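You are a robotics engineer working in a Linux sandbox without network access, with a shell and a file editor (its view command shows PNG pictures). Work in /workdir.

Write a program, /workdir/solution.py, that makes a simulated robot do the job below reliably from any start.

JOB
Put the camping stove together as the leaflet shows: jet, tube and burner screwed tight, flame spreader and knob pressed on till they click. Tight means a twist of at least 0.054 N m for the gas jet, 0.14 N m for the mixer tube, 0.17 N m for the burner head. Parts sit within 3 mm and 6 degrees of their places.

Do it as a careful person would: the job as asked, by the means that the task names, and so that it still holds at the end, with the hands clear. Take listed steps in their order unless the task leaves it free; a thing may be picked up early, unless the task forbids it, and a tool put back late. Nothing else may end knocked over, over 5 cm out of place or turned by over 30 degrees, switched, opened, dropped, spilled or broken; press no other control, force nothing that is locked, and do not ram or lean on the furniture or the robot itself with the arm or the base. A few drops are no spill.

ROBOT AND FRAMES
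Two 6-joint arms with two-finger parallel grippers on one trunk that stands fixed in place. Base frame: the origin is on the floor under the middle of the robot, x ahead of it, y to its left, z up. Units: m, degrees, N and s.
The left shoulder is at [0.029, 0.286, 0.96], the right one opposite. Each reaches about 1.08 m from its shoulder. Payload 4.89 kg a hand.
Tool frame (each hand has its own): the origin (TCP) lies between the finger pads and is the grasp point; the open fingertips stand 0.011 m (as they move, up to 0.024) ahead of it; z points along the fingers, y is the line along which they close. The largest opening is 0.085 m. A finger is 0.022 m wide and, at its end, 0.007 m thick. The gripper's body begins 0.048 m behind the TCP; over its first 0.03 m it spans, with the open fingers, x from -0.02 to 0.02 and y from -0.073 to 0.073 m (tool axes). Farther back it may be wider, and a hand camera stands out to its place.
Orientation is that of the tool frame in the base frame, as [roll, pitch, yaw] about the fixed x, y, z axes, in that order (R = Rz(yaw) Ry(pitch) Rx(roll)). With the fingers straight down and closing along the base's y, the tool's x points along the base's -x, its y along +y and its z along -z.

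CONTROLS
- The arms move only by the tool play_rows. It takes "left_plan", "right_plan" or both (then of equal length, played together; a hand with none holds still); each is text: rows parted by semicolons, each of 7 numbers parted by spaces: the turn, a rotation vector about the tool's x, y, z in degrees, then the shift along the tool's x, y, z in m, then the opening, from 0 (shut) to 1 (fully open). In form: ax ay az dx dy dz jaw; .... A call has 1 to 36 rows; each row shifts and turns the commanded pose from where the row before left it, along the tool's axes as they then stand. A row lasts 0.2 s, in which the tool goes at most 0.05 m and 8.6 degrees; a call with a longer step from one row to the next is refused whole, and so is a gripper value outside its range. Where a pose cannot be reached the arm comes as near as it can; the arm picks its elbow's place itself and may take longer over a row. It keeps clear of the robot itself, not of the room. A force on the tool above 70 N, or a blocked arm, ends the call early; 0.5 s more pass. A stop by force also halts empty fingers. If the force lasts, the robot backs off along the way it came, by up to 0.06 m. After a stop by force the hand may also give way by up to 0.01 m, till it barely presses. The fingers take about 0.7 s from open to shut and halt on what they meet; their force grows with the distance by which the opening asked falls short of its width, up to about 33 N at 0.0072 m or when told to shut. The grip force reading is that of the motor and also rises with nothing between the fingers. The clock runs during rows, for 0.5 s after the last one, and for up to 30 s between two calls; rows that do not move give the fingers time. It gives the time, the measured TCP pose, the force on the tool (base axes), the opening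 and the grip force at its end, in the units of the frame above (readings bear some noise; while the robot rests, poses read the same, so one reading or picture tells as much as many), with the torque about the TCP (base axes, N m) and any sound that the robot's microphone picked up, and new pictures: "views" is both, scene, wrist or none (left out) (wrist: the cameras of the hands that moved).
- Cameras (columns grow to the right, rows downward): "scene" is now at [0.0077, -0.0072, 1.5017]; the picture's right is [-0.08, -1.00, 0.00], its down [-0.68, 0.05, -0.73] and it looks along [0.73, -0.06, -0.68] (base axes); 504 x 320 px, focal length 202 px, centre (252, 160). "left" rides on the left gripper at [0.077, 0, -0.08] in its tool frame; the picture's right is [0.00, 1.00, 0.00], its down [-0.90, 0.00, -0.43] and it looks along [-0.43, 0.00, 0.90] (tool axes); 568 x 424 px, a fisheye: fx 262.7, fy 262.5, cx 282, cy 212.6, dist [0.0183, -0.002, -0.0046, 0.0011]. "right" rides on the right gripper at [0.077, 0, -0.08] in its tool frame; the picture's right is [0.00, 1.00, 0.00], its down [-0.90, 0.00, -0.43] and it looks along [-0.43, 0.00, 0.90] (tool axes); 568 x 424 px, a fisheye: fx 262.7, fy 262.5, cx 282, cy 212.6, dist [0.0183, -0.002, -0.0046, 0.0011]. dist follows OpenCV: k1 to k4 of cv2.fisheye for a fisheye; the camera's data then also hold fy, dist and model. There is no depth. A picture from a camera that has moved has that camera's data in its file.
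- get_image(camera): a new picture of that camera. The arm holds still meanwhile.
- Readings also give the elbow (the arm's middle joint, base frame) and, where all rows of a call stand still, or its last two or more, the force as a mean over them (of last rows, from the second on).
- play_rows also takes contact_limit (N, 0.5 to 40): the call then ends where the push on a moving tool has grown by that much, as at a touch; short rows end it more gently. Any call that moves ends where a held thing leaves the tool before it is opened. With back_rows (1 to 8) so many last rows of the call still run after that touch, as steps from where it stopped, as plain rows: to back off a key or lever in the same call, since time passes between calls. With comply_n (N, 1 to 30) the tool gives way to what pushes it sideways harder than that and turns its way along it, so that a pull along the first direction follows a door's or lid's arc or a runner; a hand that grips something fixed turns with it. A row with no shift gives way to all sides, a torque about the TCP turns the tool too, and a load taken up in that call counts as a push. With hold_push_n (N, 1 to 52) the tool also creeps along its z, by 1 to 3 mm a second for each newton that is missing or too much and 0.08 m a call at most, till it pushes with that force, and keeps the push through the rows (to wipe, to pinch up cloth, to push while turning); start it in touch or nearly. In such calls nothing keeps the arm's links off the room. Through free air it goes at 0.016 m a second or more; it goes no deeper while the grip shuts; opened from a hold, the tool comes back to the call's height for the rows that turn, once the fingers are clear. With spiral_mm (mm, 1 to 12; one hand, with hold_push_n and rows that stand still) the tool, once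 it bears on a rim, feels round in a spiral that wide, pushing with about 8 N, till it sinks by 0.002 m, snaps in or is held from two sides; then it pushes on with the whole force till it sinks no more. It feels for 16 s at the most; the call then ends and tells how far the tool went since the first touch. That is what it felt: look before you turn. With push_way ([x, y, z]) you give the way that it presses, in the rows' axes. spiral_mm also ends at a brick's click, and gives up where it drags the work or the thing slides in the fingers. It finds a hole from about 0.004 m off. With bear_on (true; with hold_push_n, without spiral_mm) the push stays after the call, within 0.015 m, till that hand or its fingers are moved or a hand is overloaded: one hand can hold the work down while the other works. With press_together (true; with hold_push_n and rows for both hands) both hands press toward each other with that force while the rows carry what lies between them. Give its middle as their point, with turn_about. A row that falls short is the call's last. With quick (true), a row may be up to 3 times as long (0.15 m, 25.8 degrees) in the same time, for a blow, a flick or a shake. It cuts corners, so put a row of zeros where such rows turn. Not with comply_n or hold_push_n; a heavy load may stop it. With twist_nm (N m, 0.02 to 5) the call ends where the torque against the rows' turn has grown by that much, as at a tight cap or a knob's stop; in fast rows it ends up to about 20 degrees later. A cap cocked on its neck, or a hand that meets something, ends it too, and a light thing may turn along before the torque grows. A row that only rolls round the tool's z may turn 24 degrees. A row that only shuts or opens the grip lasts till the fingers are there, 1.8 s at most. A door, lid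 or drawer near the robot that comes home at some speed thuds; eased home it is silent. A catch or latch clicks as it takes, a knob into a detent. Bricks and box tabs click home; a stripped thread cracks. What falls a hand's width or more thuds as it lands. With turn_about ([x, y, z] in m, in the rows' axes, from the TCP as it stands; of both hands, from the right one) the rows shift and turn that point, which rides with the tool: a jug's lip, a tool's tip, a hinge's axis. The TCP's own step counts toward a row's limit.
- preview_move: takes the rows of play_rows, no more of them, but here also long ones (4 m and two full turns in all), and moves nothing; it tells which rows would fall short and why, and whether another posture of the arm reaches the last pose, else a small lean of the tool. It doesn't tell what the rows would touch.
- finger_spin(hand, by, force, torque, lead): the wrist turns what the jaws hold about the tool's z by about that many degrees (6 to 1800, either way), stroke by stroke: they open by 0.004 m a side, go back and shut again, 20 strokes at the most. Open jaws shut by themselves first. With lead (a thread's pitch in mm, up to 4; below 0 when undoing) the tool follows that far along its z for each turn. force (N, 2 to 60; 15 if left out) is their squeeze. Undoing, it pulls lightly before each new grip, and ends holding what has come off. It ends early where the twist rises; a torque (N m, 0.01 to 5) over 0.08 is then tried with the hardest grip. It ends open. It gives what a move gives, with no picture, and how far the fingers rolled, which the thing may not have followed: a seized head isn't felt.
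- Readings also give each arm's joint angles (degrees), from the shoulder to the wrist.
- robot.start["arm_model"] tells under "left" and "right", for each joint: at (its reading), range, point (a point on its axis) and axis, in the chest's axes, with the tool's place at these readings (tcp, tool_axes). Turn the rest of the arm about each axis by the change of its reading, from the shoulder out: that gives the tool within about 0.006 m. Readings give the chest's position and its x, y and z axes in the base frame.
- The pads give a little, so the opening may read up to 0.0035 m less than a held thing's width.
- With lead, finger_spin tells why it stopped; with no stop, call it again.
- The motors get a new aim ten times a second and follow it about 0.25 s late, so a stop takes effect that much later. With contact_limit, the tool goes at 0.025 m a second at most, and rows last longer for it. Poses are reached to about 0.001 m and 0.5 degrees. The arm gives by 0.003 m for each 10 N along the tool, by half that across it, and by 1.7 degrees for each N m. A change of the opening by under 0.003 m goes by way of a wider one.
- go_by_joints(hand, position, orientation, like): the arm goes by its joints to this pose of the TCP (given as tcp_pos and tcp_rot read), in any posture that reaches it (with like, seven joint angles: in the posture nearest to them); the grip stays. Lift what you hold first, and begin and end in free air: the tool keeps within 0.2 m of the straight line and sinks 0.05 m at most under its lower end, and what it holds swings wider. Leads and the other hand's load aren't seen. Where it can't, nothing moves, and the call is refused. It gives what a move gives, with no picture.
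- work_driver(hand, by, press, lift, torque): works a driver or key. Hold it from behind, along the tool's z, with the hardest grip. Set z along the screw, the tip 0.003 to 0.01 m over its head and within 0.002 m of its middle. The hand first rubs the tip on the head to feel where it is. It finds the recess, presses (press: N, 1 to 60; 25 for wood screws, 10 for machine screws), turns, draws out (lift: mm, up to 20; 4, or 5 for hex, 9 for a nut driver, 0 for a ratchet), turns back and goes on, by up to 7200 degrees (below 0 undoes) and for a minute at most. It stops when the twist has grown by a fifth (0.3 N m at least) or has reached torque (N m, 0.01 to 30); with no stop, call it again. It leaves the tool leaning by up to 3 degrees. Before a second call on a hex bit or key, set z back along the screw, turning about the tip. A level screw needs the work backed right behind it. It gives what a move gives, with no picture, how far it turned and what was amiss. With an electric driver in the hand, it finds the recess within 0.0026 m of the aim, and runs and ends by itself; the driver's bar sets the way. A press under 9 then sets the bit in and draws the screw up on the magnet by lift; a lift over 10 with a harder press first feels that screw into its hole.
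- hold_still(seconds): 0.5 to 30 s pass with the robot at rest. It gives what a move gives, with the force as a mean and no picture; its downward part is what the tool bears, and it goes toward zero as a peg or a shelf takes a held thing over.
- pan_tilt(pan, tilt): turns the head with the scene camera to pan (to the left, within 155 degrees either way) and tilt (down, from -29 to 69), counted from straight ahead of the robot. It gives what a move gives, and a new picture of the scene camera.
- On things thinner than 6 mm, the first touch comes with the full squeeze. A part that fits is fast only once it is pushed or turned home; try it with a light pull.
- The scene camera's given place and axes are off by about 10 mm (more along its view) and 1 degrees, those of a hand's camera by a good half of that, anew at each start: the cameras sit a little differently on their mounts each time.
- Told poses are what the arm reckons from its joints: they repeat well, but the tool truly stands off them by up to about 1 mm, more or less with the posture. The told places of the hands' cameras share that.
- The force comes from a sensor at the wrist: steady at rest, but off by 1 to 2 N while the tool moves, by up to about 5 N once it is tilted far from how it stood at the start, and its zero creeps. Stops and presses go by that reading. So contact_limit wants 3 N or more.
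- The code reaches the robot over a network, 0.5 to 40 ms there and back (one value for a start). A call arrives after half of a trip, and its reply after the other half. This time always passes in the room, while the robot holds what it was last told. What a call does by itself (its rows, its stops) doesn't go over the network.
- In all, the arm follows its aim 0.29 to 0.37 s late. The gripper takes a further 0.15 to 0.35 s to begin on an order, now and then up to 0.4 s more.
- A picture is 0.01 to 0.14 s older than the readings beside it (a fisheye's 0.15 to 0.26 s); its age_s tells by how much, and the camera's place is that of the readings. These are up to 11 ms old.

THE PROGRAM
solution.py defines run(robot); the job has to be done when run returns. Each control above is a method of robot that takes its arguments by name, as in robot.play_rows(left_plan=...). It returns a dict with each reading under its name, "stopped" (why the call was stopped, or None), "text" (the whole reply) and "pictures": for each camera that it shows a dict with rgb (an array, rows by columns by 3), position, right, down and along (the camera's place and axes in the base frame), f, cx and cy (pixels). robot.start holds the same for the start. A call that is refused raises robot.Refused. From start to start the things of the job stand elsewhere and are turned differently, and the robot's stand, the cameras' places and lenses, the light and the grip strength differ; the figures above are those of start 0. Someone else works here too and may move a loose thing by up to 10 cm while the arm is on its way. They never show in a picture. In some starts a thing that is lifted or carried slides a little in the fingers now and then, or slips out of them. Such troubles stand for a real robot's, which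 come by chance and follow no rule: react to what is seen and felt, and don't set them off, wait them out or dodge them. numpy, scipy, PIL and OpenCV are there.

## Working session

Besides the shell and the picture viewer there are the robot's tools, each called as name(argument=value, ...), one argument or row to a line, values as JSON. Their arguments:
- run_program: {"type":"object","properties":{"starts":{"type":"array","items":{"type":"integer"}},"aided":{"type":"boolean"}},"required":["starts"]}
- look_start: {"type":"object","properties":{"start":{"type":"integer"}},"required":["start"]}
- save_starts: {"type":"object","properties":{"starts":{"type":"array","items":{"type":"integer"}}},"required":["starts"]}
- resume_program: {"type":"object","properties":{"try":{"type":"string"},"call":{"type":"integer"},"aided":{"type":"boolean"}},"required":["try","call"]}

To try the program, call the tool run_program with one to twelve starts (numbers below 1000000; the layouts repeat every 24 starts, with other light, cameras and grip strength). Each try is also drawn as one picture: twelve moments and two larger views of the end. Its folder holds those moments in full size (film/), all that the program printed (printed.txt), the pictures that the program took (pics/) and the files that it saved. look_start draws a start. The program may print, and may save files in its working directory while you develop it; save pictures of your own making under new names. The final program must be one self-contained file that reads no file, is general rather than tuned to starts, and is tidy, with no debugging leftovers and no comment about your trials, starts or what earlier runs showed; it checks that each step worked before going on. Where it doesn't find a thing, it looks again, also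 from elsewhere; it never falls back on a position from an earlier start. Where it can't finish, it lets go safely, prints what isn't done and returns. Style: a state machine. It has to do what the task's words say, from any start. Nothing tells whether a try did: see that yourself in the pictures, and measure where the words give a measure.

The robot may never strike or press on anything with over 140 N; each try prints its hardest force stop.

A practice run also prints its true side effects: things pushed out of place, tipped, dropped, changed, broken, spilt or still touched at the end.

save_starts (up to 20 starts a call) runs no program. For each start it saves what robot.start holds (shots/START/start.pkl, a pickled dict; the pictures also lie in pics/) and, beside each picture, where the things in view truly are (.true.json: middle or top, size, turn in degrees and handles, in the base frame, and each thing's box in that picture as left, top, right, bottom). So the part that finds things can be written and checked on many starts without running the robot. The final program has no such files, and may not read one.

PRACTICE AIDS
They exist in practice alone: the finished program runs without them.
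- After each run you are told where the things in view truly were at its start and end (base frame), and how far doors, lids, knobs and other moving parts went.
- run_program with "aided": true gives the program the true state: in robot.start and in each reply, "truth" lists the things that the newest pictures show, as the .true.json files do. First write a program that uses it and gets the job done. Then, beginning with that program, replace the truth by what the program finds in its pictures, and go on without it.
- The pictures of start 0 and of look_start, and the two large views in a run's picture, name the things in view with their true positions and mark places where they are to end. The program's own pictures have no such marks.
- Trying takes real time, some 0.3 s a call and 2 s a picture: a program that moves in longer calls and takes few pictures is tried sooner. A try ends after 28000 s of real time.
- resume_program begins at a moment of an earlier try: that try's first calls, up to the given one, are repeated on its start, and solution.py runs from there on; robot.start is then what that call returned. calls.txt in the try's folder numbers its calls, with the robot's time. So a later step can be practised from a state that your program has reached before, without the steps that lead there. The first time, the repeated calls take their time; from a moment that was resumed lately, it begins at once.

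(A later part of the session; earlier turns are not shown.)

```bash
cd /workdir/dev; cat motion.py plan.py
```

```text
# ---------------------------------------------------------------- arms

class Arm:
    """One arm: what it can reach, its moves in the base frame, and its camera."""

    UPPER_AND_FOREARM, WRIST_LINK, WRIST_TO_TCP, WRIST_OFFSET = 0.8168, 0.1002, 0.2419, 0.134
    MOST_ROLL = 173

    def __init__(self, robot, name):
        self.robot, self.name, self.mount = robot, name, Mount()
        self.sign = 1 if name == 'left' else -1
        self.shoulder = np.add(robot.start['chest position'], robot.start['arm_model'][name]['point'][0])
        self.home = self.posed(np.array([0.47, 0.39 * self.sign, 1.0]), -UP, 0)
        self.reply, self.heard = robot.start, ''
        self.offset = np.zeros(3)   # from where the arm reckons its tool to where it is
        self.opening, self.aim = FULL_OPENING, self.pose()

    def read(self, what):
        return np.array(self.reply[f'{self.name}_{what}'])

    def pose(self):
        return pose(self.read('tcp_pos') + self.offset, Rotation.from_euler('xyz', self.read('tcp_rot'), degrees=True).as_matrix())

    def wrist(self, p, z):
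        """The wrist's middle, the heading of the plane in which the arm folds, and the way of the link between."""
        middle = p - self.WRIST_TO_TCP * z
        out = middle - self.shoulder
        plane = bearing(out) + self.sign * np.degrees(np.arcsin(np.minimum(self.WRIST_OFFSET / np.hypot(out[..., 0], out[..., 1]), 1)))
        return middle, plane, unit(np.cross(z, heading(plane + 90)))

    def wrist_joints(self, at):
        """The three joints of the wrist; the last is at the forearm's end."""
        middle, plane, link = self.wrist(at.p, at.axis)
        knee = middle - self.WRIST_LINK * link
        return np.array([middle, knee, knee + self.sign * self.WRIST_OFFSET * heading(plane + 90)])

    def slack(self, at):
        """How much farther the arm could stretch at a pose."""
        middle, plane, link = self.wrist(at.p, at.axis)
        out = middle - self.WRIST_LINK * link - self.shoulder
        return self.UPPER_AND_FOREARM - np.hypot(dot(out, heading(plane)), out[..., 2])

    def roll(self, at):
        link = self.wrist(at.p, at.axis)[2]
        return np.degrees(np.arctan2(dot(at.R[..., 1], link), -dot(at.R[..., 0], link)))

    def posed(self, p, z, roll):
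        """The pose with the TCP at p, the fingers along z and the wrist at this roll."""
        link, angle = self.wrist(p, z)[2], np.radians(roll)[..., None]
        x = -np.cos(angle) * link - np.sin(angle) * np.cross(z, link)
        z = np.broadcast_to(z, x.shape)
        return pose(np.broadcast_to(p, x.shape), np.stack([x, np.cross(z, x), z], axis=-1))

    def between(self, start, end, share):
        return self.posed(start.p + (end.p - start.p) * share, unit(start.axis + (end.axis - start.axis) * share),
                          self.roll(start) + (self.roll(end) - self.roll(start)) * share)

    def line(self, start, end, step):
        """Poses from start to end that are no more than a row apart."""
        turn = abs(self.roll(end) - self.roll(start)) + angle_between(start.axis, end.axis)
        count = max(int(np.linalg.norm(end.p - start.p) / step + turn / 12), 1)
        while True:
            poses = [self.between(start, end, k / count) for k in range(count + 1)]
            if all(np.linalg.norm(turn_of(a.R.T @ b.R)) < 8.3 and np.linalg.norm(b.p - a.p) < 1.2 * step for a, b in zip(poses, poses[1:])):
                return poses[1:]
            count += 1

    def follow(self, poses, rest=1, opening=None, **options):
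        """Steps through closely spaced poses, perhaps opening on the way; tells whether a touch or a twist stopped it."""
        rows = []
        for count, at in enumerate([*poses, *[None] * rest]):
            self.opening = opening if opening and count >= len(poses) // 3 else self.opening
            step = self.aim.see(at or self.aim)
            rows.append(' '.join(f'{v:.6f}' for v in (*turn_of(step.R), *step.p, np.clip(self.opening / FULL_OPENING, 0, 1))))
            self.aim = at or self.aim
        for first in range(0, len(rows), 36):
            self.reply = self.robot.play_rows(**{self.name + '_plan': ';'.join(rows[first:first + 36])}, **options)
            self.heard += ''.join(line for line in self.reply['text'].split('\n') if 'heard' in line)
            stopped = self.reply['stopped'] or next((words for words in ('out of reach', 'leant on') if words in self.reply['text']), None)
            if stopped:
                self.aim = self.pose()
                if 'as was asked' not in stopped and 'amount asked' not in stopped:
                    raise Trouble(f'{self.name} arm: {stopped}')
                return True
        if np.linalg.norm(self.pose().p - self.aim.p) > 0.002:
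            self.aim = self.pose()
        return False

    def move(self, goal, step=0.035, **options):
        return self.follow(self.line(self.aim, goal, step), **options)

    def settle(self, goal, point=np.zeros(3)):
        """Goes to a pose, and mends the aim till a point of the tool is just over its place."""
        self.move(goal, step=0.008, rest=2)
        for _ in range(3):
            miss = goal.world(point) - self.pose().world(point)
            if np.linalg.norm(miss[:2]) < 0.3 * MM:
                break
            self.follow([self.aim.moved(0.8 * miss)], rest=2)

    def feel(self, goal, force=5):
        """Creeps to a pose, or till it touches something."""
        self.move(goal, step=0.004, rest=0, contact_limit=force)

    def swing(self, degrees, centre, rest=0, **options):
        """Carries the tool clockwise round an upright line."""
        count = int(abs(degrees) / 8.4) + 1
        return self.follow([self.aim.moved(turn=-UP * degrees * (k + 1) / count, about=centre) for k in range(count)], rest, **options)

    def pushing(self, force):
        """The options that keep up a push straight down."""
        return dict(hold_push_n=force, push_way=list(-UP @ self.aim.R))

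    def twist(self, centre):
        """The torque on the tool about an upright line, against a clockwise turn."""
        return (self.read('wrist_torque') + np.cross(self.pose().p - centre, self.read('wrist_force')))[2]

    def grip(self, opening):
        self.opening = opening
        self.follow([])

    def holds(self, part):
        return self.opening + 1.2 * MM < self.read('width') < part.width + 3 * MM

    def release(self, opening, pressed):
        """Eases off a push, and opens."""
        self.follow([self.aim.moved(pressed * UP)], rest=0)
        self.grip(opening)
        self.aim = self.pose()

    def look(self):
        picture = self.robot.get_image(camera=self.name)['pictures'][self.name]
        return View(picture, self.pose().p, float(self.read('width')), self.mount)

    def look_round(self, rolls):
        views = []
        for roll in rolls:
            turn = roll - self.roll(self.aim)
            count = int(abs(turn) / 22) + 1
            self.follow([self.aim.moved(turn=self.aim.axis * turn * (k + 1) / count) for k in range(count)], rest=3)
            views.append(self.look())
        return views


def first_sight(views, arms):
    """Finds the board, and by it how the cameras sit and how far each arm is off; gives the bench."""
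    board = find_board(views)
    if not board:
        raise Trouble('the board is not to be seen')
    leeway = {board: [0.03, 0.03, 1e-4, FIXED, FIXED, 0.1], **{arm.mount: [0.012] * 6 for arm in arms}}
    adjust(leeway, [(view, board, False) for view in views], (30, 20, 12, 8, 5, 3))
    for view in views:
        view.unmask()
    own = {arm: [view for view in views if view.mount is arm.mount] for arm in arms}
    mats = {arm: calibrate(own[arm], board) for arm in arms}
    board = Thing(MAT, np.mean([mat.p for mat in mats.values()], axis=0), spin(np.mean([bearing(mat.R[:, 0]) for mat in mats.values()])))
    for arm in arms:
        arm.offset = board.p - mats[arm].p
        for hand in (arm.aim, *(view.hand for view in own[arm])):
            hand.p = hand.p + arm.offset
    return Bench(board, find_leaflet(views, board))


# ---------------------------------------------------------------- planning

HOVER = 0.035
STEEPEST = 66
FAIR_COST = 10


@cache
def hand_points(*openings):
    """Points on the fingertips, on the fingers and on the rest of the hand, over these openings (mm)."""
    ends, fingers = [], []
    for opening in openings:
        skin = np.vstack([piece.skin(3 * MM) for piece in gripper_pieces(opening)[:2]])
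        near_end = skin[:, 2] > finger_reach(opening * MM) - MM
        ends.append(skin[near_end])
        fingers.append(skin[~near_end][::2])
    return np.vstack(ends), np.vstack(fingers), np.vstack([piece.skin(10 * MM) for piece in (WRIST, *gripper_pieces(max(openings))[2:])])


class Terrain:
    """The heights of all that stands on the table, widened by various margins."""

    CORNER, SIZE = np.array([0.4, -0.7]), np.array([1000, 1400])

    def __init__(self, board, things, mishaps):
        self.board, self.mishaps = board, mishaps
        heights = np.full(self.SIZE, board.p[2] - BOARD_THICKNESS, np.float32)
        outline = board.world(lifted(np.array(box(-1, 1, -1, 1)) * BOARD_HALF, 0))
        cv2.fillConvexPoly(heights, np.column_stack(self.cells(outline)[::-1]), board.p[2])
        for thing in things:
            points = thing.skin(3 * MM if thing.shape is LEAFLET else MM)
            np.maximum.at(heights, self.cells(points), points[:, 2])
        self.bare = cv2.morphologyEx(heights, cv2.MORPH_CLOSE, disc(2)) + 0.0004
        self.snug = cv2.dilate(self.bare, disc(1)) + 0.0004
        self.close = cv2.dilate(self.snug, disc(1)) + 0.0004
        self.ample = cv2.dilate(self.close, disc(6)) + 0.003
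        self.wide = np.kron(cv2.dilate(self.ample[::10, ::10], disc(6)), np.ones((10, 10), np.float32))

    def cells(self, points):
        cells = np.clip(np.int32((points[..., :2] - self.CORNER) / MM + 0.5), 0, self.SIZE - 1)
        return cells[..., 0], cells[..., 1]

    def over(self, heights, at, points):
        """How high the lowest of some points of the tool is over the heights, for one pose or many."""
        points = points @ np.swapaxes(at.R, -1, -2) + at.p[..., None, :]
        return np.min(points[..., 2] - heights[self.cells(points)], axis=-1, initial=np.inf)

    def over_wrist(self, arm, at):
        joints = arm.wrist_joints(at)
        return np.min(joints[..., 2] - self.wide[self.cells(joints)], axis=0) - 0.07

    def within(self, arm, at):
        """Whether the forearm stays over the table or within the robot's breadth: there may be a wall beside them."""
        return arm.sign * arm.wrist_joints(at)[2, ..., 1] < max(arm.sign * self.board.p[1] + 0.55, 0.5)

    def headroom(self, arm, at, opening, load=None):
        """How far the arm's end, with its load, could sink before it comes near anything."""
        points = [*hand_points(round(opening / MM)), *([load.skin(4 * MM)] if load else [])]
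        return np.minimum(self.over(self.ample, at, np.vstack(points)), self.over_wrist(arm, at))


@cache
def grasps(part):
    """Ways to take a part between the pads: their costs, and the tool's poses in the part's frame."""
    tip, (low, high) = finger_reach(part.width), part.band
    line = along(low * UP, high * UP, 0.5 * MM)
    skin = part.skin(2 * MM)
    wider = skin[np.abs(skin[:, 1]) > part.width / 2 + 0.6 * MM]
    found = []
    for lean in (*range(-170, -60, 10), *range(-60, 61, 4), *range(70, 181, 10)):
        R = spin(lean, 'y') @ np.diag([-1, 1, -1])
        for aside in np.array([0, -3, 3, -6, 6, -9, 9, -11.5, 11.5]) * MM:
            for depth in (high - low) / 2 + np.array([-6, -4.5, -3, -2, -1, 0, 1, 2, 4, 6]) * MM:
                at = pose((low + high) / 2 * UP - R @ (aside, 0, tip - depth), R)
                on_line, on_wider = at.local(line), at.local(wider)
                within = np.minimum(0.011 - np.abs(on_line[:, 0]), tip - on_line[:, 2])
                held = np.mean(ramp(within, 0, 0.0002 + 0.002 * abs(R[2, 0])))
                if held * (high - low) > 0.003 and not np.any((np.abs(on_wider[:, 0]) < 0.012) & (on_wider[:, 2] < tip + MM)):
                    cost = 3 * (1 - held) + abs(aside) / 0.008 + abs(depth - (high - low) / 2) / 0.015
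                    found.append((cost + min(abs(lean), 60) / 40, at.p, R))
    costs, p, R = map(np.array, zip(*found))
    return costs, pose(p, R)


def approach(at):
    """The way up between the pads."""
    return unit(UP - at.R[..., 1] * at.R[..., 2:, 1])


def hover(at, share=1):
    return pose(at.p + share * HOVER * approach(at), at.R)


def poses_round(thing, grasp):
    """The tool's poses for grasps, all round a thing."""
    turns = thing.R @ spin(np.arange(0, 360, 10 if thing.shape.round else 180))
    return pose(thing.p + np.einsum('tij,...j->...ti', turns, grasp.p), turns @ grasp.R[..., None, :, :])


def strain(arm, poses, terrain):
    """What poses cost an arm; infinite where it can't take them."""
    costs = np.full(poses.p.shape[:-1], np.inf)
    steep = angle_between(poses.axis, -UP) < STEEPEST
    at = poses[steep]
    slack, roll = np.minimum(arm.slack(at) - 0.004, arm.slack(hover(at))), np.abs(arm.roll(at))
    apart = np.minimum(*(np.linalg.norm(p[:, :2] - arm.home.p[:2] * (1, -1), axis=1) for p in (at.p, arm.wrist(at.p, at.axis)[0])))
    tilt = angle_between(at.axis, -UP)
    cost = tilt / 60 + (tilt / 50) ** 4 + np.abs(at.R[:, 2, 1]) * 2 + roll / 1000 + 0.3 * ramp(slack, 0.03, 0.005)
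    for mishap in terrain.mishaps:
        alike = np.einsum('nij,ij->n', at.R, mishap.R) > 2.7
        cost += 3 * alike * (np.linalg.norm(at.p - mishap.p, axis=1) < 0.06)
    clear = (apart > 0.3) & (terrain.over_wrist(arm, at) > 0) & terrain.within(arm, at)
    costs[steep] = np.where(clear & (slack > 0.005) & (roll < arm.MOST_ROLL), cost, np.inf)
    return costs


def crowding(part, poses, strains, terrain):
    """Adds to the strains of poses what the surroundings cost; also gives how wide the fingers may open at each."""
    def clear(chosen, room, tight, wide):
        ends, fingers, rest = hand_points(round(part.width / MM), round((part.width + 2 * room) / MM))
        for heights, points in ((tight, ends), (wide, rest), (tight, fingers)):
            for share in (0, 0.4):
                chosen = chosen[terrain.over(heights, hover(poses[chosen], share), points) > 0] if len(chosen) else chosen
        return chosen

    costs, openings = np.full(len(strains), np.inf), np.zeros(len(strains))
    possible = clear(np.flatnonzero(np.isfinite(strains)), 0.002, terrain.bare, terrain.bare)
    costs[possible], openings[possible] = strains[possible] + 5, part.width + 0.004
    for room, penalty, tight, wide in ((0.006, 0, terrain.close, terrain.ample), (0.003, 0.5, terrain.close, terrain.ample),
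                                       (0.003, 2, terrain.snug, terrain.close)):
        free = clear(possible, room, tight, wide)
        costs[free], openings[free] = strains[free] + penalty, part.width + 2 * room
        possible = np.setdiff1d(possible, free)
    return costs, openings


@dataclass
class Stop:
    """Where a thing is at one end of a move, the tool's pose there, and how wide the fingers may open."""

    thing: Thing
    at: Thing
    opening: float


@dataclass
class Move:
    """A way to take a thing from where it is to a goal; `socket` is the step whose place on the stove that is, if any."""

    cost: float
    arm: Arm
    pick: Stop
    put: Stop
    socket: Step = None


def plan_move(thing, goals, arms, terrain, favourite=None):
    """The best move of a thing to one of the goals, or None."""
    part, best = thing.shape, None
    costs, grasp = grasps(part)
    picks = poses_round(thing, grasp)
    for arm in arms:
        pick_strains = strain(arm, picks, terrain)
        for goal in goals:
            puts = poses_round(goal, grasp)
            put_strains = strain(arm, puts, terrain)
            fixed = costs + 0.3 * (arm is not favourite)
            bounds = fixed + pick_strains.min(axis=1) + put_strains.min(axis=1)
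            for k in np.argsort(bounds):
                if bounds[k] >= (best.cost - 0.05 if best else np.inf):
                    break
                pick_costs, pick_openings = crowding(part, picks[k], pick_strains[k], terrain)
                if np.isinf(pick_costs.min()):
                    continue
                put_costs, put_openings = crowding(part, puts[k], put_strains[k], terrain)
                totals = fixed[k] + pick_costs[:, None] + put_costs + (0 if part.round else [[0, np.inf], [np.inf, 0]])
                i, j = np.unravel_index(totals.argmin(), totals.shape)
                if totals[i, j] < (best.cost if best else np.inf):
                    best = Move(totals[i, j], arm, Stop(thing, picks[k, i], pick_openings[i]), Stop(goal, puts[k, j], put_openings[j]))
    return best


def free_spots(part, terrain, near, arms):
    """Places on the board with room for a part and the fingers; those close by and easy for both arms come first."""
    board = terrain.board
    spots = board.world(lifted(np.mgrid[-0.1:0.101:0.02, -0.22:0.221:0.02].reshape(2, -1).T, 0))
    rings = np.vstack([(part.span + 0.012) * share * heading(np.arange(0, 360, 15)) for share in (0.25, 0.5, 0.75, 1)])
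    flat = np.all(np.abs(terrain.ample[terrain.cells(spots[:, None] + rings)] - board.p[2] - 0.004) < MM, axis=1)
    spots = spots[flat]
    reach = np.min([arm.slack(arm.posed(spots + 0.06 * UP, -UP, 0)) for arm in arms], axis=0)
    cost = 4 * np.maximum(0.02 - reach, 0) + np.linalg.norm(spots - near, axis=1) + 2 * (terrain.wide[terrain.cells(spots)] - board.p[2])
    chosen = []
    for spot in spots[np.argsort(cost)]:
        if all(np.linalg.norm(spot - other) > 0.07 for other in chosen):
            chosen.append(spot)
    return chosen[:4]


def plan_by_way_of(thing, stands, goal, arms, terrain, favourite):
    """The first of two moves that take a thing to a stand and on to a goal, at the cost of the harder one; or None."""
    options = []
    for stand in stands:
        second = plan_move(stand, [goal], arms, terrain)
        first = second and plan_move(thing, [stand], arms, terrain, favourite)
        if first:
            options.append((-first.cost - second.cost, replace(first, cost=max(first.cost, second.cost))))
    return best_of(options)[1]


def plan_set_down(thing, goal, arms, terrain, favourite, most):
    """A move that stands a round part on the board, or lays it there, and costs less than `most` with what follows."""
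    part = thing.shape
    for spot in free_spots(part, terrain, thing.p, arms):
        upright, lying = resting(part, spot), [resting(part, spot, part.lying, way) for way in range(0, 360, 60)]
        options = [plan_by_way_of(thing, [upright], goal, arms, terrain, favourite)]
        if not options[0] or options[0].cost > FAIR_COST:
            options.append(plan_by_way_of(thing, lying, goal if part is JET else upright, arms, terrain, favourite))
        move = min(filter(None, options), key=lambda option: option.cost, default=None)
        if move and move.cost < most - 1:
            return move
    return None


def plan_support(bench, step, arms, favourite, choose):
    """The next move of a support: into its slot, or else into a stand in which the hand can take it the other way round.

    With `choose`, the step is given the support that is easiest to bring.
    """
    goal, options = bench.stove.carry(step.place(step.loose)), []
    later = STEPS[STEPS.index(step) + 1:]
    for relay in (False, True):
        for owner in (step, *later) if choose else (step,):
            thing, terrain = bench.loose[owner], bench.terrain(owner)
            stands = {other: bench.stove.carry(other.place(other.loose)) for other in later} | {None: thing.moved(turn=180 * UP)}
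            for socket, stand in stands.items() if relay else [(step, goal)]:
                move = plan_by_way_of(thing, [stand], goal, arms, terrain, favourite) if relay else plan_move(thing, [goal], arms, terrain, favourite)
                if move:
                    options.append((-move.cost + 9 * (np.linalg.norm(thing.p - goal.p) < 0.11), owner, replace(move, socket=socket)))
        if options:
            _, owner, move = best_of(options)
            bench.loose[step], bench.loose[owner] = bench.loose[owner], bench.loose[step]
            return move
    return None


def plan_strokes(thing, arms, terrain, favourite):
    """For screwing in a standing part: the arm, where a stroke starts and how many degrees it lasts; or None."""
    best = np.inf, None
    costs, grasp = grasps(thing.shape)
    poses = poses_round(thing, grasp)
    for arm in arms:
        strains = strain(arm, poses, terrain)
        fixed = costs + 0.3 * (arm is not favourite)
        bounds = fixed + strains.min(axis=1) + 0.5
        for k in np.argsort(bounds):
            if bounds[k] >= best[0]:
                break
            (cost, openings), rolls = crowding(thing.shape, poses[k], strains[k], terrain), arm.roll(poses[k])
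            for first in np.flatnonzero(np.isfinite(cost)):
                ahead = (first - np.arange(31)) % 36
                count = np.argmin(np.append(np.isfinite(cost[ahead]) & (rolls[ahead] >= rolls[first]), False))
                stroke = (count - 1) // 6 * 60
                total = fixed[k] + cost[ahead[:count]].mean() + 120 / stroke if stroke else np.inf
                if total < best[0]:
                    best = total, (arm, Stop(thing, poses[k, first], openings[ahead[:count]].min()), stroke)
    return best[1]


def viewpoint(arm, point, terrain):
    """A pose from which the open hand can roll round with its camera on a point, or None."""
    for way in (bearing(point - arm.shoulder), 60 * arm.sign):
        options = []
        for lean in range(0, 50, 6):
            z = spin(way) @ spin(-lean, 'y') @ -UP
            for back in np.arange(0.07, 0.22, 0.015):
                at = arm.posed(point - back * z, z, np.arange(-120, 121, 20))
                if arm.slack(at).min() > 0.012 and terrain.within(arm, at).all() and terrain.headroom(arm, at, FULL_OPENING).min() > 0.012:
                    options.append((-back - 0.0015 * lean, at[6]))
                    break
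        if options:
            return best_of(options)[1]
    return None


def other_side(arm, at, load, terrain):
    """A pose for a second look: the wrist rolled far round, and raised as its load needs."""
    side = arm.posed(at.p, at.axis, arm.roll(at) - np.copysign(140, arm.roll(at)))
    side = side.moved(max(0.008 - terrain.headroom(arm, side, load.shape.width, load), 0) * UP)
    return side if arm.slack(side) > 0.003 else at


def route(arm, goal, terrain, opening, load=None, step=0.035):
    """Poses that lead to a goal, passing low over what is in the way and leaning the tool where the arm is too short."""
    line = [arm.aim, *arm.line(arm.aim, goal, 0.012)]
    p, z, rolls = np.array([at.p for at in line]), np.array([at.axis for at in line]), np.array([arm.roll(at) for at in line])
    gone = np.cumsum([0, *(np.linalg.norm(np.diff(p[:, :2], axis=0), axis=1) + np.abs(np.diff(rolls)) * 0.001)])
    for _ in range(4):
        lack = np.maximum(0.014 - terrain.headroom(arm, arm.posed(p, z, rolls), opening, load), 0)
        slope = 0.7 * np.maximum(np.abs(gone - gone[:, None]) - 0.025, 0)
        p[:, 2] = np.maximum(p[:, 2], np.max(np.where(lack > 0, p[:, 2] + lack, 0) - slope, axis=1))
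        for _ in range(3):
            short = np.maximum(0.004 - arm.slack(arm.posed(p, z, rolls)), 0)
            z = unit(z + (short / arm.WRIST_TO_TCP)[:, None] * heading(bearing(p - arm.shoulder)))
    corners = [arm.posed(*corner) for corner in zip(p, z, rolls)]
    poses = arm.line(arm.aim, corners[0], 0.02)
    for corner, after in zip(corners[1:], [*corners[2:], None]):
        if not after or np.linalg.norm(after.p - poses[-1].p) > step or np.linalg.norm(turn_of(poses[-1].R.T @ after.R)) > 8.3:
            poses += arm.line(poses[-1], corner, step)
    return poses + poses[-1:] + arm.line(poses[-1], goal, 0.02)
```

```bash
cd /workdir/dev; cat shapes.py; cat debug.py rec.py lib.py sum.py ex.sh ed.py build.sh s3.py s4.py
```

```text
# ---------------------------------------------------------------- shapes

RASTER = 0.1


def along(a, b, gap):
    """Evenly spread points between a and b."""
    count = max(int(round(np.linalg.norm(np.subtract(b, a)) / gap)), 1)
    return a + np.outer((np.arange(count) + 0.5) / count, np.subtract(b, a))


def box(x0, x1, y0, y1):
    return [(x0, y0), (x1, y0), (x1, y1), (x0, y1)]


def lifted(flat, z):
    return np.column_stack([flat, np.broadcast_to(z, len(flat))])


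class Solid:
    """A body made from a flat outline, set at a place in its shape. Lengths are in mm."""

    def __init__(self, outlines, at, turn):
        self.outlines = [np.array(outline, float) for outline in outlines]
        self.at, self.turn = np.array(at, float), np.eye(3) if turn is None else turn
        self.sides = [(a, b) for o in self.outlines for a, b in zip(o, np.roll(o, -1, axis=0))]
        self.corner = self.outlines[0].min(axis=0) - 1
        size = ((self.outlines[0].max(axis=0) + 1 - self.corner) / RASTER).astype(int)
        drawing = np.zeros(size[::-1], np.uint8)
        cv2.fillPoly(drawing, [np.int32((o - self.corner) / RASTER) for o in self.outlines], 1)
        self.core = cv2.erode(drawing, np.ones((5, 5))).T > 0

    def placed(self, where):
        solid = copy(self)
        solid.at, solid.turn = where.world(self.at * MM) / MM, where.R @ self.turn
        return solid

    def within(self, u, v):
        i = np.clip((u - self.corner[0]) / RASTER, 0, self.core.shape[0] - 1).astype(int)
        j = np.clip((v - self.corner[1]) / RASTER, 0, self.core.shape[1] - 1).astype(int)
        return self.core[i, j]


class Spun(Solid):
    """A turned body, given by its section (radius, height)."""

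    def __init__(self, section, at=(0, 0, 0), turn=None):
        super().__init__([section], at, turn)

    def holds(self, p):
        return self.within(np.maximum(np.hypot(p[..., 0], p[..., 1]), 0.4), p[..., 2])

    @staticmethod
    def circle(r, z, gap):
        count = max(int(2 * np.pi * r / gap), 8)
        ring = np.exp(2j * np.pi * (np.arange(count) + 0.5) / count)
        return lifted(r * np.column_stack([ring.real, ring.imag]), z), lifted(np.column_stack([-ring.imag, ring.real]), 0)

    def edges(self, eye, gap):
        for (before, _), ((r, z), after) in zip(self.sides[-1:] + self.sides, self.sides):
            (dr, dz), length = unit(after - (r, z)), np.linalg.norm(after - (r, z))
            if r > 0 and unit((r, z) - before) @ (dr, dz) < 0.93:
                yield self.circle(r, z, gap)
            cosine = (r * dz + (eye[2] - z) * dr) / (dz * np.hypot(eye[0], eye[1]) + 1e-9)
            if abs(cosine) < 1 and max(r, after[0]) > 0 and length > gap / 2:
                for angle in bearing(eye) + np.degrees(np.arccos(cosine)) * np.array([1, -1]):
                    line = along((r, z), after, gap) @ [heading(angle), UP]
                    yield line, np.tile(dr * heading(angle) + dz * UP, (len(line), 1))

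    def skin(self, gap):
        return np.vstack([self.circle(r, z, gap)[0] for a, b in self.sides for r, z in [a, *along(a, b, gap)]])


class Slab(Solid):
    """A flat outline, perhaps with a hole, drawn out between two heights."""

    def __init__(self, outline, low, high, hole=None, at=(0, 0, 0), turn=None):
        super().__init__([outline] + ([hole] if hole else []), at, turn)
        self.low, self.high = low, high

    def holds(self, p):
        return self.within(p[..., 0], p[..., 1]) & (p[..., 2] > self.low + 0.2) & (p[..., 2] < self.high - 0.2)

    def edges(self, eye, gap):
        for a, b in self.sides:
            corners = np.array([(*b, self.low), (*a, self.low), (*a, self.high), (*b, self.high)])
            for start, end in zip(corners, corners[1:]):
                line = along(start, end, gap)
                yield line, np.tile(unit(end - start), (len(line), 1))

    def skin(self, gap):
        rim = np.vstack([[a, *along(a, b, gap)] for a, b in self.sides])
        face = (np.argwhere(self.core[::int(gap / RASTER), ::int(gap / RASTER)]) * int(gap / RASTER) * RASTER + self.corner)
        walls = [lifted(rim, z) for z in np.linspace(self.low, self.high, int((self.high - self.low) / gap) + 2)]
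        return np.vstack(walls + [lifted(face, self.low), lifted(face, self.high)])


def rod(radius, low, high, **place):
    return Spun([(0, low), (radius, low), (radius, high), (0, high)], **place)


def ring(inner, outer, low, high, **place):
    return Spun([(inner, low), (outer, low), (outer, high), (inner, high)], **place)


class Shape:
    """Solids joined into one body; `covers` take up room but lend no edges. It answers in metres."""

    RAY = np.concatenate([[0], np.arange(0.5, 12, 1), np.arange(12, 70, 1.7)])
    material = None

    def __init__(self, *solids, covers=()):
        self.solids, self.bulk = solids, (*solids, *covers)

    def holds(self, p):
        return np.any([s.holds((p / MM - s.at) @ s.turn) for s in self.bulk], axis=0)

    def hides(self, p, eye):
        return self.holds(p[:, None] + unit(eye - p)[:, None] * self.RAY[:, None] * MM).any(axis=1)

    def edges(self, eye, gap):
        """Points and directions of the edges that show from `eye`."""
        lines = [((p @ s.turn.T + s.at) * MM, t @ s.turn.T)
                 for s in self.solids for p, t in s.edges((eye / MM - s.at) @ s.turn, gap / MM)]
        points, tangents = map(np.vstack, zip(*lines))
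        shown = ~self.hides(points, eye) & (np.abs(dot(unit(eye - points), tangents)) < 0.95)
        return points[shown], tangents[shown]

    @cache
    def skin(self, gap):
        """Points all over the surface."""
        return np.vstack([(s.skin(gap / MM) @ s.turn.T + s.at) * MM for s in self.bulk])


class Wire:
    """Straight edges (mm) that always show."""

    def __init__(self, lines, gap):
        pieces = [(along(np.array(a, float), b, gap) * MM, unit(np.subtract(b, a))) for a, b in lines]
        self.points = np.vstack([p for p, _ in pieces])
        self.tangents = np.vstack([np.tile(t, (len(p), 1)) for p, t in pieces])

    def edges(self, eye, gap):
        return self.points, self.tangents


class Thing:
    """A shape at a place. Without a shape it is just a pose."""

    def __init__(self, shape, p=(0, 0, 0), R=np.eye(3)):
        self.shape, self.p, self.R = shape, np.array(p, float), R

    def __getitem__(self, index):
        """One or some of many poses."""
        return Thing(self.shape, self.p[index], self.R[index])

    @property
    def axis(self):
        return self.R[..., 2]

    @property
    def middle(self):
        return self.world(self.shape.middle)

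    def world(self, points):
        return points @ self.R.T + self.p

    def local(self, points):
        return (points - self.p) @ self.R

    def carry(self, thing):
        """Where a thing is whose place is given in this one's frame."""
        return Thing(thing.shape, self.world(thing.p), self.R @ thing.R)

    def see(self, thing):
        """A thing's place in this one's frame."""
        return Thing(thing.shape, self.local(thing.p), self.R.T @ thing.R)

    def moved(self, shift=0, turn=(0, 0, 0), about=None):
        """A copy, turned (degrees) about a point or its own origin, and shifted."""
        about, R = self.p if about is None else about, Rotation.from_rotvec(turn, degrees=True).as_matrix()
        return Thing(self.shape, about + R @ (self.p - about) + shift, R @ self.R)

    def skin(self, gap):
        return self.world(self.shape.skin(gap))


def pose(p, R):
    return Thing(None, p, R)


import pickle, time, traceback, os, resource
np.set_printoptions(precision=2, suppress=True, linewidth=220)
LOG=open('log.txt','w')
def log(*a):
    print(*a,file=LOG,flush=True)
KNOWN=('time_s','left_','right_','chest','head pan','left joints','right joints','stopped')
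TRUTH={}; REC=[]; NOW={'state':'','job':None,'n':0,'pics':0}
def note(r):
    for t in r.get('truth') or []: TRUTH[t['name']]=t
class Spy:
    def __init__(s,robot):
        s.r=robot; s.start=robot.start; s.Refused=robot.Refused; note(robot.start)
    def __getattr__(s,name):
        def f(**kw):
            try: r=getattr(s.r,name)(**kw)
            except s.Refused as e: log('REFUSED',name,e,kw); raise
            NOW['n']+=1; note(r); NOW['last']=r
            h='left' if 'left_plan' in kw or kw.get('hand')=='left' else 'right' if 'right_plan' in kw or kw.get('hand')=='right' else None
            if h and name!='preview_move':
                o=' '.join(f'{k[:4]}={v:.3g}' for k,v in kw.items() if not k.endswith('plan') and k!='push_way')
                ex=' | '.join(l for l in r['text'].split('\n') if not l.startswith(KNOWN+('hardest','stops so')))
                j=lambda k:','.join(str(v) for v in r[h+'_'+k])
                log(f"  #{NOW['n']} {h[0].upper()} {r['time_s']} n{kw[h+'_plan'].count(';')+1} {o} p={j('tcp_pos')} r={j('tcp_rot')} F={j('wrist_force')} Tz={r[h+'_wrist_torque'][2]} w={r[h+'_width']}",(r['stopped'] or '').replace('the force on the tool changed by as much as was asked','TOUCH').split(';')[0][:110],ex[:200])
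            return r
        return f
def pr(t): return t and (t.p.copy(),t.R.copy())
def _state(name):
    f=getattr(Job,name)
    def g(s):
        NOW.update(state=name,job=s); t0=time.process_time()
        log(f"@{name} #{NOW['n']} {s.step.part.name if s.bench and len(s.bench.done)<12 else ''} {s.arm.name}")
        try: return f(s)
        except s.troubles as e: log('TROUBLE',name,e); raise
        finally:
            if time.process_time()-t0>8: log(f'  cpu {time.process_time()-t0:.0f}')
    g.__name__=name; setattr(Job,name,g)
for _n in 'begin survey choose inspect pick set_down insert check screw press recover finish'.split(): _state(_n)
def _after(owner,name,tell):
    f=owner[name] if isinstance(owner,dict) else getattr(owner,name)
    def g(*a,**k):
        r=f(*a,**k)
        try: tell(r,*a,**k)
        except Exception: log(traceback.format_exc())
        return r
    owner.__setitem__(name,g) if isinstance(owner,dict) else setattr(owner,name,g)
def tilt(t): return round(float(angle_between(t.axis,UP)))
def _look(v,arm):
    j=NOW['job']; b=j.bench; c=dict(NOW['last']['pictures'][arm.name]); c['png']=cv2.imencode('.png',c.pop('rgb'),[cv2.IMWRITE_PNG_COMPRESSION,1])[1]
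    REC.append(dict(n=NOW['n'],state=NOW['state'],hand=arm.name,pic=c,tcp=v.hand.p.copy(),width=v.width,mount=pr(arm.mount),grey=arm.mount.grey,truth=NOW['last'].get('truth'),held=pr(j.held),
        step=b and len(b.done),board=b and pr(b.board),stove=b and pr(b.stove),loose=b and {STEPS.index(k):pr(t) for k,t in b.loose.items()},leaflet=b and pr(b.fixtures[0])))
    with open('views.pkl','ab') as f: pickle.dump(REC.pop(),f)
_after(Arm,'look',_look)
def _plan(m,s,roughly=False):
    log('  plan'+' rough'*roughly, m and f"{m.arm.name} c{m.cost:.1f} tilt {180-tilt(m.pick.at)}/{180-tilt(m.put.at)} roll {m.arm.roll(m.pick.at):.0f}/{m.arm.roll(m.put.at):.0f} open {m.pick.opening*1000:.0f}/{m.put.opening*1000:.0f} held {m.pick.at.see(m.pick.thing).p*1000} to {m.socket.way if m.socket else ('down',m.put.thing.p*1000,tilt(m.put.thing))}")
_after(Job,'plan',_plan)
def _refit(r,b,step,views,doubt):
    t=b.loose[step]; log('  refit',r,t.middle*1000,'tilt',tilt(t),'score %.2f'%(score(t,views,b.board)/t.shape.usual),TRUTH.get(t.shape.name) and (TRUTH[t.shape.name]['centre'],TRUTH[t.shape.name]['tilt']))
_after(Bench,'refit',_refit)
_after(Bench,'refit_stove',lambda r,b,views,reach=0:log('  stove',b.stove.p*1000,'yaw %.1f'%bearing(b.stove.R[:,0]),'share %.2f'%fitted(b.stove,views,[1e-5]*6,(2,))[1],TRUTH.get('stove base') and (TRUTH['stove base']['centre'],TRUTH['stove base']['yaw'])))
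_after(Bench,'find_parts',lambda r,b,views,st:log('  found',b.board.p*1000,' '.join(f'{k.part.name[-4:]}{np.int32(t.middle*1000)}t{tilt(t)}' for k,t in b.loose.items() if k.part.round)))
_after(Bench,'still_there',lambda r,b,t,v:log('  still',r,'%.2f'%(score(t,[v],b.board)/t.shape.usual),'shown %.2f'%v.shows(t.skin(3*MM)).mean()))
_after(Bench,'is_seated',lambda r,b,step,h,v,d:log('  seated',r,TRUTH.get(step.part.name) and [TRUTH[step.part.name][k] for k in('centre','tilt','foot_top_z')]))
_after(globals(),'in_hand',lambda r,h,v:r is h or log('  SLID',(r.p-h.p)*1000,turn_of(r.R@h.R.T)))
_after(Job,'lower',lambda r,s,put,rise,offset=0,aimed=0:log('  LOWER',s.held.shape.name,'offset',offset*1000,'miss',(s.arm.pose().carry(s.held).p-put.thing.p)*1000,'push',r,'aimed %.1f'%(aimed*1000)))
_after(globals(),'plan_strokes',lambda r,*a:log('  strokes',r and (r[0].name,180-tilt(r[1].at),round(float(r[0].roll(r[1].at))),r[2],r[1].opening)))
def run(robot):
    t0=time.time()
    try: Job(Spy(robot)).run()
    except Exception: log(traceback.format_exc()); raise
    finally: log('END',NOW['n'],'calls',round(time.time()-t0),'s real',round(time.process_time()),'cpu',resource.getrusage(0).ru_maxrss//1024,'MB')
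from lib import *
def records(run,s):
    out=[]
    with open(f'/workdir/runs/{run:03d}_start{s}/views.pkl','rb') as f:
        while True:
            try: out.append(pickle.load(f))
            except EOFError: break
    last={r['hand']:r for r in out if r['board']}
    for r in out:
        r['run']=(run,s)
        if not r['board'] and r['hand'] in last: r['mount'],r['grey']=last[r['hand']]['mount'],last[r['hand']]['grey']
    return out
def view(r):
    m=Mount(); m.p,m.R=r['mount']; m.grey=r['grey']; c=dict(r['pic']); c['rgb']=cv2.imdecode(c['png'],1)
    v=View(c,r['tcp'],r['width'],m); v.truth={t['name']:t for t in r['truth'] or []}; v.r=r; return v
def groups(R,*states):
    G=[]
    for r in R:
        if G and G[-1][-1]['state']==r['state'] and G[-1][-1]['step']==r['step'] and (r['state']=='survey' and len(G[-1])<12 or r['n']-G[-1][-1]['n']<=3 and len(G[-1])<3): G[-1].append(r)
        else: G.append([r])
    return [g for g in G if not states or g[0]['state'] in states]
def bench_at(r):
    b=Bench(Thing(MAT,*r['board']),Thing(LEAFLET,*r['leaflet'])); b.done=STEPS[:r['step']]
    b.stove=r['stove'] and Thing(stove_shape(b.done),*r['stove']); b.loose={STEPS[k]:Thing(STEPS[k].part,*t) for k,t in r['loose'].items()}; return b
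def held_of(r): return r['held'] and Thing(STEPS[r['step']].part,*r['held'])
def true_stove(V):
    for v in V:
        t=v.truth.get('stove base')
        if t: return np.array(t['centre'][:2])+.006*heading(t['yaw']+90)[:2],t['yaw']+90
RUNS=[(19,19)]+[(20,s) for s in(0,1,3,7,11,16)]
import pickle,glob,sys,time
for _f in 'head shapes kit view see motion'.split()+[f for f in ('plan','job') if glob.glob(f'/workdir/dev/{f}.py')]:
    exec(compile(open(f'/workdir/dev/{_f}.py').read(),_f+'.py','exec'))
import cam
from cam import mosaic
np.set_printoptions(precision=2,suppress=True,linewidth=220)
def load(s,cal=None,only=None):
    d=cam.data(s); mounts={h:Mount() for h in('left','right')}
    if cal:
        for h,(p,R) in pickle.load(open(f'/workdir/dev/ref/{cal}{s}.pkl','rb'))['mounts'].items(): mounts[h].p,mounts[h].R=p,R; mounts[h].grey=pickle.load(open(f'/workdir/dev/ref/a{s}.pkl','rb'))['grey'][h]
    V=[]
    for c in d['shots']:
        if only and c['tag'] not in only: continue
        v=View(c,c['tcp'][0],round(c['width'],3),mounts[c['hand']]); v.tag=c['tag']; v.truth={t['name']:t for t in c['truth']}; v.name=c['hand']; V.append(v)
    return V,mounts,d['truth']
def overlay(v,things,centre,size,px=300,held=False,draw=True):
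    centre=v.hand.world(centre) if held else np.array(centre)
    d=unit(centre-v.eye); ex=unit(np.cross(d,v.hand.R[:,0]*-1)); ey=np.cross(d,ex); D=np.linalg.norm(centre-v.eye)
    g=(np.arange(px)+.5)/px*size-size/2
    P=centre+g[None,:,None]*ex+g[:,None,None]*ey
    m=(cv2.remap(v.rgb,v.project(P).astype(np.float32),None,cv2.INTER_CUBIC)/v.mount.grey.mean())[:,:,::-1]
    m=np.ascontiguousarray(np.clip(np.maximum(m,0)**.75*140,0,255).astype(np.uint8))
    for t in things if draw else []:
        W=t.world(t.shape.edges(t.local(v.mount.p if held else v.eye),size/px*5)[0])
        if held: W=v.hand.world(W)
        q=W-v.eye; q=q*(D/(q@d))[:,None]
        for x,y in np.c_[q@ex,q@ey]/size*px+px/2: cv2.circle(m,(int(x),int(y)),0,(255,0,255),-1); m[int(y):int(y)+2,int(x):int(x)+1]=(255,0,255) if 0<x<px and 0<y<px else m[int(y):int(y)+2,int(x):int(x)+1]
    return m
class Dims:
    """accumulates edge residuals per model element"""
    def __init__(s): s.g={}
    def add(s,v,t,held=False,reach=2):
        eye=t.local(v.mount.p if held else v.eye); gap=1.5*np.linalg.norm(eye)/262; L=[]
        if isinstance(t.shape,Wire):
            P,Tn=t.shape.points,t.shape.tangents; cut=np.where((np.linalg.norm(np.diff(P,axis=0),axis=1)>1.3*np.median(np.linalg.norm(np.diff(P,axis=0),axis=1)))|(np.abs(np.diff(Tn,axis=0)).sum(1)>.01))[0]+1
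            for p,tn in zip(np.split(P,cut),np.split(Tn,cut)):
                B=np.array([e for e in np.eye(3) if abs(e@tn[0])<.8][:2]); L.append((('line',tuple((p.mean(0)*1000).round(1)),'d'+''.join('xyz'[np.argmax(b)] for b in B)),p,tn,np.broadcast_to(B,(len(p),2,3))))
        else:
            for k,so in enumerate(t.shape.solids):
                for p,tn in so.edges((eye/MM-so.at)@so.turn,gap/MM):
                    if isinstance(so,Spun):
                        rad=unit(p*[1,1,0]); B=np.stack([rad,0*rad+UP],1); r=np.hypot(p[:,0],p[:,1])
                        if np.ptp(p[:,2])<1e-6 and np.ptp(r)<1e-6 and len(p)>=8: key=(k,'circ',round(r[0],2),round(p[0,2],2))
                        else: key=(k,'sil',round(r.mean(),2),round(p[:,2].mean(),2))
                    else:
                        n1=unit(np.cross(tn[0],UP)) if abs(tn[0,2])<.5 else np.array([1.,0,0]); n2=UP if abs(tn[0,2])<.5 else np.array([0,1.,0])
                        n1=n1*np.sign(n1[np.argmax(np.abs(n1))]); B=np.broadcast_to([n1,n2],(len(p),2,3)); key=(k,'line',tuple(p.mean(0).round(1).tolist()),'d'+'xyz'[np.argmax(np.abs(n1))]+'xyz'[np.argmax(n2)])
                    L.append((key,(p@so.turn.T+so.at)*MM,tn@so.turn.T,B@so.turn.T))
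        keys=[l[0] for l in L]; ids=np.concatenate([[i]*len(l[1]) for i,l in enumerate(L)]); P,Tn,B=[np.concatenate([l[j] for l in L]) for j in(1,2,3)]
        if not isinstance(t.shape,Wire):
            ok=~t.shape.hides(P,eye)&(np.abs(np.sum(unit(eye-P)*Tn,1))<.95); P,Tn,B,ids=P[ok],Tn[ok],B[ok],ids[ok]
        R=v.hand.R@t.R if held else t.R; W=v.hand.world(t.world(P)) if held else t.world(P)
        off,cl,sl=v.find_edges(W,Tn@R.T,reach,v.frame if held else v.free,t.shape is MAT); seen=sample(v.frame if held else v.free,v.project(W))>.99
        J=np.einsum('nkj,nj->nk',B,sl@R)*MM
        for i in np.unique(ids[seen]): m=(ids==i)&seen; s.g.setdefault(keys[i],[]).append(np.c_[J[m],off[m],cl[m]])
    def show(s,least=100,merge=lambda k:k):
        G={}
        for k,a in s.g.items(): G.setdefault(merge(k),[]).extend(a)
        for k in sorted(G,key=str):
            a=np.vstack(G[k]); x=np.zeros(2)
            if len(a)<least: continue
            for _ in range(15):
                w=a[:,3]/(1+((a[:,2]-a[:,:2]@x)/.6)**2)**2; H=a[:,:2].T*w@a[:,:2]; x=np.linalg.solve(H+np.eye(2)*w.sum()*.004,a[:,:2].T@(w*a[:,2]))
            print(str(k).replace('np.float64',''),'n',len(a),'d',x,'q',round(w.mean(),2))
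def cal(s,name): return pickle.load(open(f'/workdir/dev/ref/{name}{s}.pkl','rb'))
import sys,glob,re
# one line per run with notable events; usage: sum.py RUN [starts]
for d in sorted(glob.glob(f'/workdir/runs/{int(sys.argv[1]):03d}_start*')):
    if sys.argv[2:] and d.split('start')[1] not in sys.argv[2:]: continue
    out=[]; part=''; low=0; n=''
    for l in open(d+'/log.txt'):
        l=l.rstrip()
        if l.startswith('@'):
            w=l.split(); n=w[1]; p=w[-2] if len(w)>3 else ''
            if low>1: out.append(f'{part}:{low}pecks')
            low=0; part=p
            if w[0] in('@set_down','@press'): out.append(f'{w[0]}{n}:{p}')
        elif 'LOWER' in l: low+=1
        elif l.startswith('TROUBLE'): out.append(f'\n    {n} {l[8:110]}')
        elif l.startswith(('END','REFUSED','Traceback')) or 'Error' in l: out.append(l[:200])
        elif l.startswith('  plan') and 'rough' not in l and (m:=re.search(r' c([0-9.]+) tilt (\S+)',l)) and float(m[1])>3: out.append(f'{part}:c{m[1]},t{m[2]}')
        elif 'SLID' in l: out.append(f'{part}:{n}{l[1:]}')
        elif 'still False' in l: out.append(f'{part}:{n}{l[7:18]}')
        elif 'thud' in l or 'crack' in l: out.append(f'{part}:{l.split()[0]}'+('THUD' if 'thud' in l else 'CRACK'))
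        elif l.startswith('  cpu') and int(l.split()[1])>45: out.append(part+l[1:])
    print(d.split('/')[-1],' '.join(out))
# usage: ex.sh RUN START FROMCALL TOCALL  -> log without the routine moves
awk -v a=$3 -v b=$4 '{ if (match($0,/#[0-9]+/)) n=substr($0,RSTART+1,RLENGTH-1)+0 } n>=a && n<=b' /workdir/runs/0$1_start$2/log.txt | grep -E -v '^  #' | cut -c1-190
def sub(f,*pairs):
    s=open(f).read()
    for a,b in zip(pairs[::2],pairs[1::2]):
        assert s.count(a)==1,(f,a,s.count(a))
        s=s.replace(a,b)
    open(f,'w').write(s)
def between(f,a,b,new):
    s=open(f).read(); i=s.index(a); j=s.index(b,i) if b else len(s)
    open(f,'w').write(s[:i]+new+s[j:])
cd /workdir/dev; cat head.py shapes.py kit.py view.py see.py motion.py plan.py job.py $1 > ../solution.py; python -m py_compile ../solution.py && wc -l ../solution.py
from rec import *
for run,s in RUNS:
    line=f'{s}:'
    for g in groups(records(run,s),'insert'):
        V=[view(r) for r in g]; h=held_of(g[0])
        if h.shape is SUPPORT and len(sys.argv)>1: continue
        f,sh=fitted(h,V,[.001,.0003,.001,.005,.05,.005],(3,2,2),held=True)
        T=[t for t in V[-1].r['truth'] if t['name']==h.shape.name]; w=V[-1].hand.carry(h); mid=w.middle if h.shape.round else w.world(np.array([.012,0,.054]))
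        t=min(T,key=lambda t:np.linalg.norm(t['centre']-mid),default=None)
        d=(f.middle-h.middle)*1000
        line+=f" {h.shape.name[-4:]} {sh:.2f} {d[0]:.1f},{d[1]:.1f},{d[2]:.1f} r{turn_of(f.R@h.R.T)[1]:.0f}"+(" T[%.1f,%.1f,%.1f t%d];"%(*((t['centre']-mid)@V[-1].hand.R*1000),t['tilt']) if t else ';')
    print(line,flush=True)
from rec import *
def seat_fit(b,step,h,V):
    place=step.place(h)
    shape=Shape(*step.part.solids,covers=[so.placed(place.see(Thing(None))) for so in b.stove.shape.bulk])
    t=b.stove.carry(Thing(shape,place.p,place.R))
    f,sh=fitted(t,V,[.0007,.0007,.001,.03,.03,.02],(3,2,2))
    p=t.see(f); th=Thing(step.part,f.p,f.R)
    return sh,p.p*1000,angle_between(p.axis,UP),score(th,V,b.board)/step.part.usual
rows={}
for run,s in RUNS[int(sys.argv[1])::2]:
    G=groups(records(run,s),'check'); prev=None
    for g in G:
        b=bench_at(g[0]); V=[view(r) for r in g]; step=STEPS[g[0]['step']]; k=g[0]['step']
        b.stove.p[2]=b.board.p[2]; b.stove,sh=fitted(slid(b.stove,V,.01,9),V,[0.003,0.003,0.0004,FIXED,FIXED,0.05],(3,2,2))
        second=step.twist and prev and prev[0]==k
        h=step.loose if step.twist and not second else step.seat
        r=seat_fit(b,step,h,V); hi=seat_fit(b,step,h-max(step.stuck-step.loose,5)*.8,V)
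        ab=None
        if prev and prev[0]==k-1: pb=prev[1]; pb.stove=pb.stove.carry(Thing(b.stove.shape)); ab=seat_fit(pb,step,h,prev[2])
        rows.setdefault((k,bool(second)),[]).append((s,r,hi,ab)); prev=k,b,V
pickle.dump(rows,open(f'/tmp/r{sys.argv[1]}.pkl','wb'))
```

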